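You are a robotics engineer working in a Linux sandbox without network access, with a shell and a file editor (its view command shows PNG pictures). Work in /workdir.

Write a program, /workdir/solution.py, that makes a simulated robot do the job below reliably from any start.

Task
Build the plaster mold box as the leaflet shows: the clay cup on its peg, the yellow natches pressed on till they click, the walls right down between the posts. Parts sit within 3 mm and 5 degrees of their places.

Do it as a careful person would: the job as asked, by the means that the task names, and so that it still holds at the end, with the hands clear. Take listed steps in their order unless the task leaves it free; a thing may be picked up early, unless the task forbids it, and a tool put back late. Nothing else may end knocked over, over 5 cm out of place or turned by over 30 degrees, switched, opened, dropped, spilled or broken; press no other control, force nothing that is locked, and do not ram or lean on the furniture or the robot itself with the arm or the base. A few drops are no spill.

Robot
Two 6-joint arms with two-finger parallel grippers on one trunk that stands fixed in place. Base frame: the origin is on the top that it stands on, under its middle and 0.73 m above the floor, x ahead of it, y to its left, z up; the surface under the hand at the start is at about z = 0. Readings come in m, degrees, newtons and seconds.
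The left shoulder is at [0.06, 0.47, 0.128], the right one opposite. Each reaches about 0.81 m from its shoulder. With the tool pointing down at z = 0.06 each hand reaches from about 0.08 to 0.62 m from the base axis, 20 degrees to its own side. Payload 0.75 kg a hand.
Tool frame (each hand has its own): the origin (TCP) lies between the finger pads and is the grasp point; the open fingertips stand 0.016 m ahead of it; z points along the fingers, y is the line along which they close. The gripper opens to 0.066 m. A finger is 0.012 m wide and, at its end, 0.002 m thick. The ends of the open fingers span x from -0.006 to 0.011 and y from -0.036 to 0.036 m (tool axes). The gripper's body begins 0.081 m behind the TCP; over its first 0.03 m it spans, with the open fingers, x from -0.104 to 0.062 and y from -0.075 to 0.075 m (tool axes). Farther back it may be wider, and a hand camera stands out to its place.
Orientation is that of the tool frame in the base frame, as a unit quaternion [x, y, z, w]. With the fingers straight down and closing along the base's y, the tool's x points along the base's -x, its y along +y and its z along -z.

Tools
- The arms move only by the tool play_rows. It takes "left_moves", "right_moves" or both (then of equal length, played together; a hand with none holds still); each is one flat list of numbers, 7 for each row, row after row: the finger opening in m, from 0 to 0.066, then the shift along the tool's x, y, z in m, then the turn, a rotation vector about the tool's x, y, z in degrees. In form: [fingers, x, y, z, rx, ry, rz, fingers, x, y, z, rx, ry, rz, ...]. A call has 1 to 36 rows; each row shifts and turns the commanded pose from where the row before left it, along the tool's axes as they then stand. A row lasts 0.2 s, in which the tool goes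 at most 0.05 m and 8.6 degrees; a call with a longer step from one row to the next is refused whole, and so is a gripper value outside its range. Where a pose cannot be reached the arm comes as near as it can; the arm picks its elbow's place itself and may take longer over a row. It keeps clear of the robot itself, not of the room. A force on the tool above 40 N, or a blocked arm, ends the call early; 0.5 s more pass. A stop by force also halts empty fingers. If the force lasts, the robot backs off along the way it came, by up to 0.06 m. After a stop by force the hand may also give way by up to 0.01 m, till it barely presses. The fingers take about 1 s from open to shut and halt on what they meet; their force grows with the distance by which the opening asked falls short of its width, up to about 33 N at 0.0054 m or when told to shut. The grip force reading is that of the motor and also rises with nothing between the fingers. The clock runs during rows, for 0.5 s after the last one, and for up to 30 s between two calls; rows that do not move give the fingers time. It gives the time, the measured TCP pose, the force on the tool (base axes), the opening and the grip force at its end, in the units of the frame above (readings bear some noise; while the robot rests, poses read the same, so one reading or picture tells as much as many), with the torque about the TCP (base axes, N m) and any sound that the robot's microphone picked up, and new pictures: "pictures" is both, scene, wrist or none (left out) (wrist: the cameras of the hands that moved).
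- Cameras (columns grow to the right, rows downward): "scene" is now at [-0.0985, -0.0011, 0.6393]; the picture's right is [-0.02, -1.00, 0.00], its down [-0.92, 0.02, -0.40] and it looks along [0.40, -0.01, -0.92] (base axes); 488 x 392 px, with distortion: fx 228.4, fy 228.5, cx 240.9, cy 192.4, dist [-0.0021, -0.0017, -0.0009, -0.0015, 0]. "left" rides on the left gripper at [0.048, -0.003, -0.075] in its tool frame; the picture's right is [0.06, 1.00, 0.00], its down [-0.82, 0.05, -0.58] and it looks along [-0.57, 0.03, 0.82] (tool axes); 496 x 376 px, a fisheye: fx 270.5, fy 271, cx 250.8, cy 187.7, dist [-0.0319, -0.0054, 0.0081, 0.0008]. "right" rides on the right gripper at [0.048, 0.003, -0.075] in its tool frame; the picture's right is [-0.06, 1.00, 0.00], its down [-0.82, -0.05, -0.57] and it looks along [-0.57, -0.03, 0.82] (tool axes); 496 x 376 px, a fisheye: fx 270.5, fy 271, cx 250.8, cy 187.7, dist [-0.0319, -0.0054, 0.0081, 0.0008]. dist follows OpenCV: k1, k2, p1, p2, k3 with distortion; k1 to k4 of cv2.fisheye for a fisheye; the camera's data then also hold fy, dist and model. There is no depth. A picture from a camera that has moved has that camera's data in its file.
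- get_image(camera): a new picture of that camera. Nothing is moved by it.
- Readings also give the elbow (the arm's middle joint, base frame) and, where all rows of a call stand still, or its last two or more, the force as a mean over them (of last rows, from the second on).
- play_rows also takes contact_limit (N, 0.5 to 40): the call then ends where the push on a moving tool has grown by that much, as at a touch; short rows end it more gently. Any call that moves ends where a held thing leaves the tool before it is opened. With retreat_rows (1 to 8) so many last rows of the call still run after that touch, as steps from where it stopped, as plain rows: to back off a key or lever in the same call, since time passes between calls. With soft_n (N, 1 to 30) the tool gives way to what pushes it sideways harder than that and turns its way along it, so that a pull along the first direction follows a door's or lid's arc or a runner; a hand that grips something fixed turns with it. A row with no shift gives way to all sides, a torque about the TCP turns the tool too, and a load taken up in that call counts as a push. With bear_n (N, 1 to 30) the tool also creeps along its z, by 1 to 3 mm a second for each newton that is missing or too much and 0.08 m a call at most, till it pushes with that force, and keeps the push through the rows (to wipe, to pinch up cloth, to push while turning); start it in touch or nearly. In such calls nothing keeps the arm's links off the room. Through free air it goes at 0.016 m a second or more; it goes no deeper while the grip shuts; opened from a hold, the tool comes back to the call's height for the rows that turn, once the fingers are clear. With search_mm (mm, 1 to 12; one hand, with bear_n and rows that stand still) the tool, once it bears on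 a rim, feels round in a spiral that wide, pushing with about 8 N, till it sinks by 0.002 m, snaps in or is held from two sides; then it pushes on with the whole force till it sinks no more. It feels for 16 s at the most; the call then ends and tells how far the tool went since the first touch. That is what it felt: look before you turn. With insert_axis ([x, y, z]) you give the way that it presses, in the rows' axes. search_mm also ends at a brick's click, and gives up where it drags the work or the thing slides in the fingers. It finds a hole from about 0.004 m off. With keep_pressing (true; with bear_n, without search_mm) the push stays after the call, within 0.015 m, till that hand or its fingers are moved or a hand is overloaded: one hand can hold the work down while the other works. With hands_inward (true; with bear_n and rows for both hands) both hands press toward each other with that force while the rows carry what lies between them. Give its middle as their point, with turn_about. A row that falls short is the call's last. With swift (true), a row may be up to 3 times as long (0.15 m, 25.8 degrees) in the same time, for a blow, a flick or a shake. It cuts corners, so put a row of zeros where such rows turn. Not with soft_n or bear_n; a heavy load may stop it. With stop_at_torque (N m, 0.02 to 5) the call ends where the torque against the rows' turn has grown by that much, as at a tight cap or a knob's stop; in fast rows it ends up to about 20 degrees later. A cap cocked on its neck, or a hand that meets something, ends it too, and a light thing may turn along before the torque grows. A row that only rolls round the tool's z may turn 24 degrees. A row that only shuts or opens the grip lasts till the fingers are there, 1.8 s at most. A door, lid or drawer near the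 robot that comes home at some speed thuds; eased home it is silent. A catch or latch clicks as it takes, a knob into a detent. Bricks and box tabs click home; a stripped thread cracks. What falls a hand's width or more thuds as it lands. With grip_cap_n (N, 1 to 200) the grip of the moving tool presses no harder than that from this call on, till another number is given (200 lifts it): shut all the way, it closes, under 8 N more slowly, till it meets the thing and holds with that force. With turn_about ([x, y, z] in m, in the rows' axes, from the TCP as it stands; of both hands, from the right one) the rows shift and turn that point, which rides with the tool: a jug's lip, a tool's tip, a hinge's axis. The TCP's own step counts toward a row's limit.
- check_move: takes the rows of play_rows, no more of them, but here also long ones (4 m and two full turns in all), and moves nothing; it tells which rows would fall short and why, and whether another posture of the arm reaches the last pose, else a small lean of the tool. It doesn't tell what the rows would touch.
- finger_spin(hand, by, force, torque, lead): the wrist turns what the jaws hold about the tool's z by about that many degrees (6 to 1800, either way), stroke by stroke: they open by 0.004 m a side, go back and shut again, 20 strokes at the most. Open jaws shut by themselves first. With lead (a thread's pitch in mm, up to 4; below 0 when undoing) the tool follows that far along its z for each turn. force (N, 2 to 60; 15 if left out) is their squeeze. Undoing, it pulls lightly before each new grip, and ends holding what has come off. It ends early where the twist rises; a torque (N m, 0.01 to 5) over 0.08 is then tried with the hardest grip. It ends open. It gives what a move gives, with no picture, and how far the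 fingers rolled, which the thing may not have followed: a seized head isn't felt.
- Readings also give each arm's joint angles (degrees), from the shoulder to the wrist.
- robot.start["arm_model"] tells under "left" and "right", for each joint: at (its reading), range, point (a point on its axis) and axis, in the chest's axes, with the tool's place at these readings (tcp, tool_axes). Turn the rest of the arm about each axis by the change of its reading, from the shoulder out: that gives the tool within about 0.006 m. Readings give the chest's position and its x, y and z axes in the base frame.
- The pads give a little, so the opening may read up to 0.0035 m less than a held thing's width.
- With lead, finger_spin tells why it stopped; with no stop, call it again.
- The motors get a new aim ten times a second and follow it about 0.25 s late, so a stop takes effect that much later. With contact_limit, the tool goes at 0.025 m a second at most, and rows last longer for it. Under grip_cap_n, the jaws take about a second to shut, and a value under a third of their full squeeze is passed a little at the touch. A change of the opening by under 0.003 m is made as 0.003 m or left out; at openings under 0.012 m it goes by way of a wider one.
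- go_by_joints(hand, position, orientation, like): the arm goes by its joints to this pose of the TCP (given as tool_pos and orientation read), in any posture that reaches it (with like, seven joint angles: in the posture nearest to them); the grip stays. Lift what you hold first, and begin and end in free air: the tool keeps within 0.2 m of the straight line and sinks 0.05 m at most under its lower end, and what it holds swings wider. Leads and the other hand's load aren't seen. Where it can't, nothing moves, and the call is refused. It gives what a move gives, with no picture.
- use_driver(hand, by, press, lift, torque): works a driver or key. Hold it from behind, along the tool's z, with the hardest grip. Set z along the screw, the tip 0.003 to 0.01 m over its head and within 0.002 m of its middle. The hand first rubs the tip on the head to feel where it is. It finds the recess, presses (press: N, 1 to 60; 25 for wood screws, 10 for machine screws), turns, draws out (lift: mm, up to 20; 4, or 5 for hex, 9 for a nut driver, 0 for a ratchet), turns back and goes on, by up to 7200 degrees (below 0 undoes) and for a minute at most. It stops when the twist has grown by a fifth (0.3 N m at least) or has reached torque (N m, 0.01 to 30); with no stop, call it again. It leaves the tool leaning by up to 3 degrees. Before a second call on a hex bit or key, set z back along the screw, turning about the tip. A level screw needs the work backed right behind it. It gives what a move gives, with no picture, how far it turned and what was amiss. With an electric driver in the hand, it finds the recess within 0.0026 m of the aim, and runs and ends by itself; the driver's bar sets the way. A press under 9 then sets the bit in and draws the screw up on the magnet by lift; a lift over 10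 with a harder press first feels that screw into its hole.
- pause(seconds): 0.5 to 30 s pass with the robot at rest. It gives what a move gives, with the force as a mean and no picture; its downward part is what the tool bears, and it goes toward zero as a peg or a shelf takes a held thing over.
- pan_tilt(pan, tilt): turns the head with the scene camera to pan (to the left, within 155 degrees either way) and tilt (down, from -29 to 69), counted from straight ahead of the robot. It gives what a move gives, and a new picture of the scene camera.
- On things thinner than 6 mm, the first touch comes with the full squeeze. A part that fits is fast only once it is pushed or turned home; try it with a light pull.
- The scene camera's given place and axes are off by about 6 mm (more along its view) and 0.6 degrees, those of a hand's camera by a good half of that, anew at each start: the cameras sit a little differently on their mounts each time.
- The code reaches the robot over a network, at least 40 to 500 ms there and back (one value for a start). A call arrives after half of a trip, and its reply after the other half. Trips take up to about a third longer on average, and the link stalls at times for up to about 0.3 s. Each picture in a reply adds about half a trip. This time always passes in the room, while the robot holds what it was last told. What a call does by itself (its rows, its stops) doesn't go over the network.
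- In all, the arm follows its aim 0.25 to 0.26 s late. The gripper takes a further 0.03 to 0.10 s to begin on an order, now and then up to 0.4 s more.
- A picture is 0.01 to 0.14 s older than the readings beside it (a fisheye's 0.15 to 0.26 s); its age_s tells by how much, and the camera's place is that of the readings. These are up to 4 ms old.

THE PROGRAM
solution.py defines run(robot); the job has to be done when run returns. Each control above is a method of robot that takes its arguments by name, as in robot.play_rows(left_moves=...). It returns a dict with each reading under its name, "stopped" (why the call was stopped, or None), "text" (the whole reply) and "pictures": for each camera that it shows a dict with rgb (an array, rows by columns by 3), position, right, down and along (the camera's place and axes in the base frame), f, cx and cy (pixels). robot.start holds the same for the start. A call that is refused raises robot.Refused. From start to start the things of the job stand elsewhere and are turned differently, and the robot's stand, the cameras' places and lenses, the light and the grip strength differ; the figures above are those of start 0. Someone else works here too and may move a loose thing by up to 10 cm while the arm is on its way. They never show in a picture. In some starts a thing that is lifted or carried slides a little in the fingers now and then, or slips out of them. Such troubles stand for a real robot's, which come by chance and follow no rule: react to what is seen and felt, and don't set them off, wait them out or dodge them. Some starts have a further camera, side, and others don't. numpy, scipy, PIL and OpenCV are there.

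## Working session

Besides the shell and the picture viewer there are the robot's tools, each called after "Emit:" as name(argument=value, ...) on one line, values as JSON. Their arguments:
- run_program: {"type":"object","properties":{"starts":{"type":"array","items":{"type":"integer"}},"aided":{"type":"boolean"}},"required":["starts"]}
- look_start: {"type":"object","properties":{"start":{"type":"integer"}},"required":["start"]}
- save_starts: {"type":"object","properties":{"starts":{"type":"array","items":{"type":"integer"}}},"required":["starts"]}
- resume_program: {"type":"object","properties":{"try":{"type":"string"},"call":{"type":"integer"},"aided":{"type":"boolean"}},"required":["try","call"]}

Start 0 reads:
time_s: 0.0
left_tool_pos: [0.3186, 0.358, 0.2464]
left_orientation: [0.001, 1.0, 0.003, -0.005]
left_contact_force: [-0.5, 0.1, -0.6]
left_moment: [-0.03, 0.05, -0.01]
left_width: 0.066
left_gripper_force: 0.1
left_joint angles: [23.5, -14.1, 0.0, 101.7, -0.1, 93.1, 23.3]
left_elbow: [0.0459, 0.4762, 0.433]
right_tool_pos: [0.3955, -0.4704, 0.2033]
right_orientation: [0.002, 1.0, -0.001, -0.007]
right_contact_force: [-0.5, 0.7, 0.4]
right_moment: [-0.01, 0.05, 0.03]
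right_width: 0.066
right_gripper_force: 0.0
right_joint angles: [0.0, -3.8, 0.0, 99.2, -0.1, 85.4, 0.1]
right_elbow: [0.1002, -0.47, 0.431]
chest position: [-0.0, 0.0, 0.1281]
chest axes: [[1.0, 0.0, 0.0], [0.0, 1.0, 0.0], [0.0, 0.0, 1.0]]
head pan, tilt: [-1.0, 66.3]
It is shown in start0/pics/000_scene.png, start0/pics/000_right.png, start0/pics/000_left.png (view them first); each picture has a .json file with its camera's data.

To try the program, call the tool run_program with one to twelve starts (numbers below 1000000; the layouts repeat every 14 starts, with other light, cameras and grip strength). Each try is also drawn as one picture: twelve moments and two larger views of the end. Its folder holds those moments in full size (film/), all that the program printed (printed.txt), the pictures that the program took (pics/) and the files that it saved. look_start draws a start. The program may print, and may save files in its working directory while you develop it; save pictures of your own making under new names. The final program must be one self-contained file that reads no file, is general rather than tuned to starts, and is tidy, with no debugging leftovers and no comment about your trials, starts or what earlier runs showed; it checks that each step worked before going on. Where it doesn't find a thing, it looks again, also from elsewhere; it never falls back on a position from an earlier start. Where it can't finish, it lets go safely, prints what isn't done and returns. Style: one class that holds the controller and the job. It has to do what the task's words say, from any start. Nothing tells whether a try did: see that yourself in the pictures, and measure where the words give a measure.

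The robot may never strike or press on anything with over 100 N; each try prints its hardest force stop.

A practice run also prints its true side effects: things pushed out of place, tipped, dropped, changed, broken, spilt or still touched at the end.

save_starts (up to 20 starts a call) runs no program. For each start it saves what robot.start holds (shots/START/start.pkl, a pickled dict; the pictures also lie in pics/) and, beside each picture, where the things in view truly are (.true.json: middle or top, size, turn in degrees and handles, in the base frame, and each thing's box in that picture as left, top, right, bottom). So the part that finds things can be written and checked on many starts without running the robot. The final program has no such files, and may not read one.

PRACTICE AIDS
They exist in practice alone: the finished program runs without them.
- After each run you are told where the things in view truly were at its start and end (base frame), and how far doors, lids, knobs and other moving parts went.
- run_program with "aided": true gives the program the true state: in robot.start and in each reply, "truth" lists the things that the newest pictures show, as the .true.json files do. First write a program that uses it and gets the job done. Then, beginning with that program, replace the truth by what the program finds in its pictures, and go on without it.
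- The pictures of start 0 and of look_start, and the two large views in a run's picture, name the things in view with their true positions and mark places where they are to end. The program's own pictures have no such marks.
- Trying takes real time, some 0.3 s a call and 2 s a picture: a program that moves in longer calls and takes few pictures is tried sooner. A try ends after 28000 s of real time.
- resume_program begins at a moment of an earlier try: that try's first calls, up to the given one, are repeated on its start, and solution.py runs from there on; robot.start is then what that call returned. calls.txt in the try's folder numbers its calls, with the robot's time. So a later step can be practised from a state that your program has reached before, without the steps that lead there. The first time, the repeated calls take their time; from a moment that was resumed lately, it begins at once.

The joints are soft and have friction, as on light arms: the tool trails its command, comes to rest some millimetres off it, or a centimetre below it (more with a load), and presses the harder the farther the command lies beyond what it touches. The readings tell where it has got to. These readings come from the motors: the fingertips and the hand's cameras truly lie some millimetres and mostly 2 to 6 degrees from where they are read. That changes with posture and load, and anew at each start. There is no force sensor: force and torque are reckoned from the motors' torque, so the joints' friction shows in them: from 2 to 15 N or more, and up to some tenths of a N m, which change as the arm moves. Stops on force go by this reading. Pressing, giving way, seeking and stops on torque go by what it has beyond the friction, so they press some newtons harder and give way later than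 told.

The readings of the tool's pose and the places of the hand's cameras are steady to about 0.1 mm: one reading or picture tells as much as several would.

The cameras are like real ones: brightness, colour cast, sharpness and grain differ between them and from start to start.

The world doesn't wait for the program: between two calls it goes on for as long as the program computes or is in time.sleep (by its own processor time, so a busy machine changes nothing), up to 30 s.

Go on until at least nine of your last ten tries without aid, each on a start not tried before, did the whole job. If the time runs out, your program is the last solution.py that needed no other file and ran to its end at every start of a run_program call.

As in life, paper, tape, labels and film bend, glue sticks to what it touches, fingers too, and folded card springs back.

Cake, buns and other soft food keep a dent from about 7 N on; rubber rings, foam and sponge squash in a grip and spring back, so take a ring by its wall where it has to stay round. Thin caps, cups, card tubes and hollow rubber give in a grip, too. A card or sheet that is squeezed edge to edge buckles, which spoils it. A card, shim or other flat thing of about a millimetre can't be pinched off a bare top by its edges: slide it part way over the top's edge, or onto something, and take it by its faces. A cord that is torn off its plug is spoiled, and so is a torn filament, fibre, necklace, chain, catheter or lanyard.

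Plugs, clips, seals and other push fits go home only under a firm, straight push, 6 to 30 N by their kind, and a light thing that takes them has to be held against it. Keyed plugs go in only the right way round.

```bash
cd /workdir; ls -laR . | head -50; cat start0/pics/*.json; nproc; free -g; python3 --version
```

```text
.:
total 16
drwxr-xr-x  4 agent agent 4096 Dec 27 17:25 .
drwxr-xr-x 22 root  root  4096 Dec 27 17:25 ..
drwxr-xr-x  2 agent agent 4096 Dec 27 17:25 pics
drwxr-xr-x  3 agent agent 4096 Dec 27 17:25 start0

./pics:
total 8
drwxr-xr-x 2 agent agent 4096 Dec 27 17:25 .
drwxr-xr-x 4 agent agent 4096 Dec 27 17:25 ..

./start0:
total 12
drwxr-xr-x 3 agent agent 4096 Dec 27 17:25 .
drwxr-xr-x 4 agent agent 4096 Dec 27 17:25 ..
drwxr-xr-x 2 agent agent 4096 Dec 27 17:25 pics

./start0/pics:
total 820
drwxr-xr-x 2 agent agent   4096 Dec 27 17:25 .
drwxr-xr-x 3 agent agent   4096 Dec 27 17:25 ..
-rw-r--r-- 1 agent agent    275 Jan  1  1970 000_left.json
-rw-r--r-- 1 agent agent 255627 Jan  1  1970 000_left.png
-rw-r--r-- 1 agent agent    276 Jan  1  1970 000_right.json
-rw-r--r-- 1 agent agent 280882 Jan  1  1970 000_right.png
-rw-r--r-- 1 agent agent    282 Jan  1  1970 000_scene.json
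-rw-r--r-- 1 agent agent 276496 Jan  1  1970 000_scene.png
{"position": [0.2724, 0.3544, 0.3219], "right": [-0.0579, 0.9983, 0.0066], "down": [0.8217, 0.0439, 0.5682], "along": [0.5669, 0.0383, -0.8229], "f": 270.5, "cx": 250.8, "cy": 187.7, "fy": 271.0, "dist": [-0.0319, -0.0054, 0.0081, 0.0008], "model": "fisheye", "age_s": 0.182}{"position": [0.3489, -0.4675, 0.2787], "right": [0.0626, 0.998, -0.0029], "down": [0.8238, -0.0501, 0.5647], "along": [0.5634, -0.0376, -0.8253], "f": 270.5, "cx": 250.8, "cy": 187.7, "fy": 271.0, "dist": [-0.0319, -0.0054, 0.0081, 0.0008], "model": "fisheye", "age_s": 0.17}{"position": [-0.0985, -0.0011, 0.6393], "right": [-0.0177, -0.9998, 0.0], "down": [-0.9152, 0.0162, -0.4026], "along": [0.4026, -0.0071, -0.9154], "f": 228.4, "cx": 240.9, "cy": 192.4, "fy": 228.5, "dist": [-0.0021, -0.0017, -0.0009, -0.0015, 0], "model": "radial", "age_s": 0.035}2
               total        used        free      shared  buff/cache   available
Mem:               3           0           3           0           0           3
Swap:              0           0           0
Python 3.13.15
```

View /workdir/start0/pics/000_scene.png

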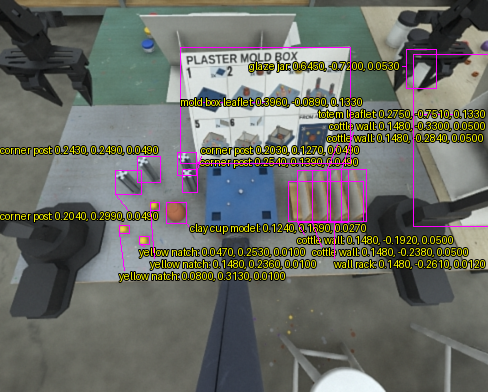

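View /workdir/start0/pics/000_right.png

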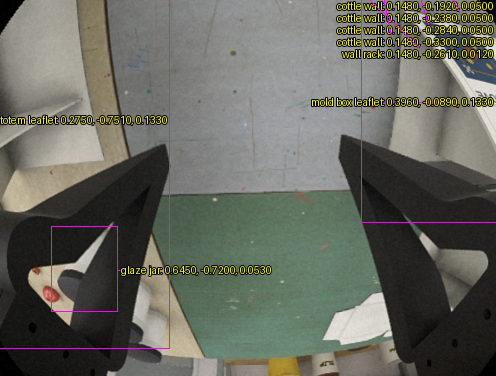

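View /workdir/start0/pics/000_left.png

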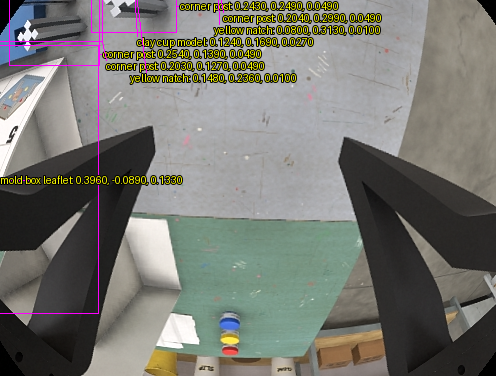

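Emit:
save_starts(starts=[0,1,2,3,4,5,6,7,8,9,10,11,12,13])

```text
shots/0: start.pkl, pics/000_scene.true.json, pics/000_right.true.json, pics/000_left.true.json
shots/1: start.pkl, pics/000_scene.true.json, pics/000_right.true.json, pics/000_left.true.json
shots/2: start.pkl, pics/000_scene.true.json, pics/000_right.true.json, pics/000_left.true.json, pics/000_side.true.json
shots/3: start.pkl, pics/000_scene.true.json, pics/000_right.true.json, pics/000_left.true.json, pics/000_side.true.json
shots/4: start.pkl, pics/000_scene.true.json, pics/000_right.true.json, pics/000_left.true.json
shots/5: start.pkl, pics/000_scene.true.json, pics/000_right.true.json, pics/000_left.true.json, pics/000_side.true.json
shots/6: start.pkl, pics/000_scene.true.json, pics/000_right.true.json, pics/000_left.true.json, pics/000_side.true.json
shots/7: start.pkl, pics/000_scene.true.json, pics/000_right.true.json, pics/000_left.true.json, pics/000_side.true.json
shots/8: start.pkl, pics/000_scene.true.json, pics/000_right.true.json, pics/000_left.true.json, pics/000_side.true.json
shots/9: start.pkl, pics/000_scene.true.json, pics/000_right.true.json, pics/000_left.true.json, pics/000_side.true.json
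shots/10: start.pkl, pics/000_scene.true.json, pics/000_right.true.json, pics/000_left.true.json, pics/000_side.true.json
shots/11: start.pkl, pics/000_scene.true.json, pics/000_right.true.json, pics/000_left.true.json, pics/000_side.true.json
shots/12: start.pkl, pics/000_scene.true.json, pics/000_right.true.json, pics/000_left.true.json, pics/000_side.true.json
shots/13: start.pkl, pics/000_scene.true.json, pics/000_right.true.json, pics/000_left.true.json, pics/000_side.true.json
```

```bash
cd /workdir; ls shots/2 shots/2/pics; cat shots/0/pics/000_scene.true.json; echo; python3 -c "
import pickle
d=pickle.load(open('shots/2/start.pkl','rb'))
for k,v in d.items():
    if k=='pictures':
        for c,p in v.items(): print(c,{a:(b.shape if a=='rgb' else b) for a,b in p.items()})
    else: print(k,repr(v))
"
```

```text
shots/2:
pics
start.pkl

shots/2/pics:
000_left.json
000_left.png
000_left.true.json
000_right.json
000_right.png
000_right.true.json
000_scene.json
000_scene.png
000_scene.true.json
000_side.json
000_side.png
000_side.true.json
{"time_s": 0.0, "things": [{"name": "clay cup model", "centre": [0.124, 0.169, 0.027], "size": [0.054, 0.054, 0.053], "yaw": -74.0, "tilt": 0, "foot_top_z": [0.0, 0.053], "box": [166, 202, 186, 223]}, {"name": "corner post", "centre": [0.254, 0.139, 0.049], "size": [0.024, 0.024, 0.098], "yaw": -51.0, "tilt": 0, "foot_top_z": [0.0, 0.098], "box": [177, 152, 196, 175]}, {"name": "corner post", "centre": [0.203, 0.127, 0.049], "size": [0.024, 0.024, 0.098], "yaw": -87.0, "tilt": 0, "foot_top_z": [0.0, 0.098], "box": [182, 169, 197, 192]}, {"name": "corner post", "centre": [0.243, 0.249, 0.049], "size": [0.024, 0.024, 0.098], "yaw": -60.0, "tilt": 0, "foot_top_z": [0.0, 0.098], "box": [137, 156, 160, 182]}, {"name": "corner post",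 "centre": [0.204, 0.299, 0.049], "size": [0.024, 0.024, 0.098], "yaw": -111.0, "tilt": 0, "foot_top_z": [0.0, 0.098], "box": [115, 170, 141, 194]}, {"name": "cottle wall", "centre": [0.148, -0.192, 0.05], "size": [0.127, 0.006, 0.076], "yaw": 0.0, "tilt": 0, "foot_top_z": [0.012, 0.088], "box": [297, 170, 312, 222]}, {"name": "cottle wall", "centre": [0.148, -0.238, 0.05], "size": [0.127, 0.006, 0.076], "yaw": 0.0, "tilt": 0, "foot_top_z": [0.012, 0.088], "box": [312, 170, 330, 222]}, {"name": "cottle wall", "centre": [0.148, -0.284, 0.05], "size": [0.127, 0.006, 0.076], "yaw": 0.0, "tilt": 0, "foot_top_z": [0.012, 0.088], "box": [327, 169, 348, 222]}, {"name": "cottle wall", "centre": [0.148, -0.33, 0.05], "size": [0.127, 0.006, 0.076], "yaw": 0.0, "tilt": 0, "foot_top_z": [0.012, 0.088], "box": [341, 169, 366, 221]}, {"name": "yellow natch", "centre": [0.047, 0.253, 0.01], "size": [0.022, 0.022, 0.02], "yaw": 85.0, "tilt": 0, "foot_top_z": [0.0, 0.02], "box": [139, 236, 149, 244]}, {"name": "yellow natch", "centre": [0.148, 0.236, 0.01], "size": [0.022, 0.022, 0.02], "yaw": 90.0, "tilt": 0, "foot_top_z": [0.0, 0.02], "box": [150, 202, 159, 210]}, {"name": "yellow natch", "centre": [0.08, 0.313, 0.01], "size": [0.022, 0.022, 0.02], "yaw": 88.0, "tilt": 0, "foot_top_z": [0.0, 0.02], "box": [119, 225, 129, 233]}, {"name": "totem leaflet", "centre": [0.275, -0.751, 0.133], "size": [0.42, 0.193, 0.265], "yaw": 0.0, "tilt": 0, "foot_top_z": [0.0, 0.265], "box": [413, 54, 493, 226]}, {"name": "wall rack", "centre": [0.148, -0.261, 0.012], "size": [0.198, 0.11, 0.024], "yaw": -90.0, "tilt": 0, "foot_top_z": [0.0, 0.024], "box": [288, 181, 363, 221]}, {"name": "glaze jar", "centre": [0.645, -0.72, 0.053], "size": [0.086, 0.086, 0.105], "yaw": 14.0, "tilt": 0, "foot_top_z": [0.0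, 0.105], "box": [406, 49, 436, 88]}, {"name": "mold box leaflet", "centre": [0.396, -0.089, 0.133], "size": [0.42, 0.193, 0.265], "yaw": -88.0, "tilt": 0, "foot_top_z": [0.0, 0.265], "box": [180, 47, 350, 163]}]}
stopped None
text 'time_s: 0.0\nleft_tool_pos: [0.3031, 0.2887, 0.3198]\nleft_orientation: [0.0, 1.0, 0.003, -0.005]\nleft_contact_force: [0.7, -0.4, 1.3]\nleft_moment: [0.02, 0.01, 0.01]\nleft_width: 0.066\nleft_gripper_force: 0.2\nleft_joint angles: [36.7, -7.8, 0.0, 81.1, 0.0, 107.4, 36.6]\nleft_elbow: [0.0748, 0.459, 0.4331]\nright_tool_pos: [0.3952, -0.4698, 0.2032]\nright_orientation: [0.001, 1.0, 0.001, -0.008]\nright_contact_force: [-0.3, -0.3, -0.2]\nright_moment: [-0.04, -0.01, 0.0]\nright_width: 0.066\nright_gripper_force: 0.0\nright_joint angles: [0.0, -3.8, 0.0, 99.2, 0.1, 85.5, 0.1]\nright_elbow: [0.1001, -0.4699, 0.431]\nchest position: [0.0001, -0.0, 0.128]\nchest axes: [[1.0, 0.0, 0.0], [0.0, 1.0, 0.0], [0.0, 0.0, 1.0]]'
time_s 0.0
left_tool_pos [0.3031, 0.2887, 0.3198]
left_orientation [0.0, 1.0, 0.003, -0.005]
left_contact_force [0.7, -0.4, 1.3]
left_moment [0.02, 0.01, 0.01]
left_width 0.066
left_gripper_force 0.2
left_joint angles [36.7, -7.8, 0.0, 81.1, 0.0, 107.4, 36.6]
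left_elbow [0.0748, 0.459, 0.4331]
right_tool_pos [0.3952, -0.4698, 0.2032]
right_orientation [0.001, 1.0, 0.001, -0.008]
right_contact_force [-0.3, -0.3, -0.2]
right_moment [-0.04, -0.01, 0.0]
right_width 0.066
right_gripper_force 0.0
right_joint angles [0.0, -3.8, 0.0, 99.2, 0.1, 85.5, 0.1]
right_elbow [0.1001, -0.4699, 0.431]
chest position [0.0001, -0.0, 0.128]
chest axes [[1.0, 0.0, 0.0], [0.0, 1.0, 0.0], [0.0, 0.0, 1.0]]
scene {'position': array([-3.3494,  1.2855,  1.5527]), 'right': array([-0.3417, -0.9398,  0.    ]), 'down': array([-0.3331,  0.1211, -0.9351]), 'along': array([ 0.8788, -0.3195, -0.3544]), 'f': 533.9, 'cx': 240.9, 'cy': 192.4, 'fy': 534.2, 'dist': array([-0.0021, -0.0017, -0.0009, -0.0015,  0.    ]), 'model': 'radial', 'age_s': 0.122, 'rgb': (392, 488, 3)}
right {'position': array([ 0.3485, -0.4669,  0.2791]), 'right': array([6.140e-02, 9.981e-01, 7.000e-04]), 'down': array([ 0.8255, -0.0511,  0.5621]), 'along': array([ 0.5611, -0.0339, -0.827 ]), 'f': 270.5, 'cx': 250.8, 'cy': 187.7, 'fy': 271.0, 'dist': array([-0.0319, -0.0054,  0.0081,  0.0008]), 'model': 'fisheye', 'age_s': 0.235, 'rgb': (376, 496, 3)}
left {'position': array([0.257 , 0.285 , 0.3948]), 'right': array([-0.0597,  0.9982,  0.0076]), 'down': array([0.8224, 0.0449, 0.5671]), 'along': array([ 0.5657,  0.0402, -0.8236]), 'f': 270.5, 'cx': 250.8, 'cy': 187.7, 'fy': 271.0, 'dist': array([-0.0319, -0.0054,  0.0081,  0.0008]), 'model': 'fisheye', 'age_s': 0.205, 'rgb': (376, 496, 3)}
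side {'position': array([ 1.476 , -0.5048,  1.5508]), 'right': array([0.3722, 0.9281, 0.    ]), 'down': array([ 0.6352, -0.2547, -0.7291]), 'along': array([-0.6767,  0.2714, -0.6844]), 'f': 701.3, 'cx': 324.5, 'cy': 251.7, 'fy': 705.0, 'dist': array([ 0.0871, -0.0328,  0.0004,  0.0005,  0.    ]), 'model': 'radial', 'age_s': 0.087, 'rgb': (520, 648, 3)}
arm_model {'left': {'at': [36.69, -7.78, 0.0, 81.12, 0.01, 107.41, 36.62], 'range': [[-175.0, 175.0], [-104.0, 70.0], [0.0, 0.0], [2.0, 178.0], [-175.0, 175.0], [-105.0, 126.0], [-175.0, 175.0]], 'point': [[0.06, 0.47, -0.048], [0.06, 0.47, 0.0], [0.06, 0.47, 0.0], [0.0748, 0.459, 0.3053], [0.2284, 0.3445, 0.3627], [0.3052, 0.2873, 0.3913], [0.3041, 0.2881, 0.2866]], 'axis': [[0.0, 0.0, -1.0], [0.5975, 0.8019, 0.0], [0.0, 0.0, 0.0], [0.5975, 0.8019, 0.0], [-0.7682, 0.5724, -0.2867], [0.5975, 0.8019, -0.0001], [0.0106, -0.0078, 0.9999]], 'slides': [False, False, False, False, False, False, False], 'tcp': [0.3032, 0.2888, 0.1916], 'tool_axes': [[-1.0, 0.0004, 0.0098], [0.0004, 1.0, 0.0078], [-0.0098, 0.0078, -0.9999]]}, 'right': {'at': [-0.01, -3.76, 0.0, 99.19, 0.13, 85.49, 0.06], 'range': [[-175.0, 175.0], [-104.0, 70.0], [0.0, 0.0], [2.0, 178.0], [-175.0, 175.0], [-105.0, 126.0], [-175.0, 175.0]], 'point': [[0.06, -0.47, -0.048], [0.06, -0.47, 0.0], [0.06, -0.47, 0.0], [0.0997, -0.47, 0.3033], [0.2988, -0.47, 0.2844], [0.3984, -0.47, 0.2749], [0.3967, -0.4698, 0.1702]], 'axis': [[0.0, 0.0, 1.0], [0.0001, 1.0, 0.0], [0.0, 0.0, 0.0], [0.0001, 1.0, 0.0], [0.9955, -0.0001, -0.0945], [0.0003, 1.0, 0.0023], [-0.0159, 0.0023, -0.9999]], 'slides': [False, False, False, False, False, False, False], 'tcp': [0.3953, -0.4696, 0.0752], 'tool_axes': [[-0.9999, 0.0021, 0.0151], [0.0021, 1.0, 0.0023], [-0.0151, 0.0023, -0.9999]]}}
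```

```bash
cd /workdir; mkdir -p v; python3 -c "
from PIL import Image
ims=[Image.open(f'shots/{i}/pics/000_scene.png') for i in range(14)]
print([i.size for i in ims])
W,H=488,392
for k in range(2):
    m=Image.new('RGB',(W*3,H*3))
    for j,im in enumerate(ims[k*9:k*9+9]): m.paste(im,((j%3)*W,(j//3)*H))
    m.save(f'v/scenes{k}.png')
ims[0].crop((90,30,400,290)).resize((1240,1040),Image.LANCZOS).save('v/s0.png')
"
```

```text
[(488, 392), (488, 392), (488, 392), (488, 392), (488, 392), (488, 392), (488, 392), (488, 392), (488, 392), (488, 392), (488, 392), (488, 392), (488, 392), (488, 392)]
```

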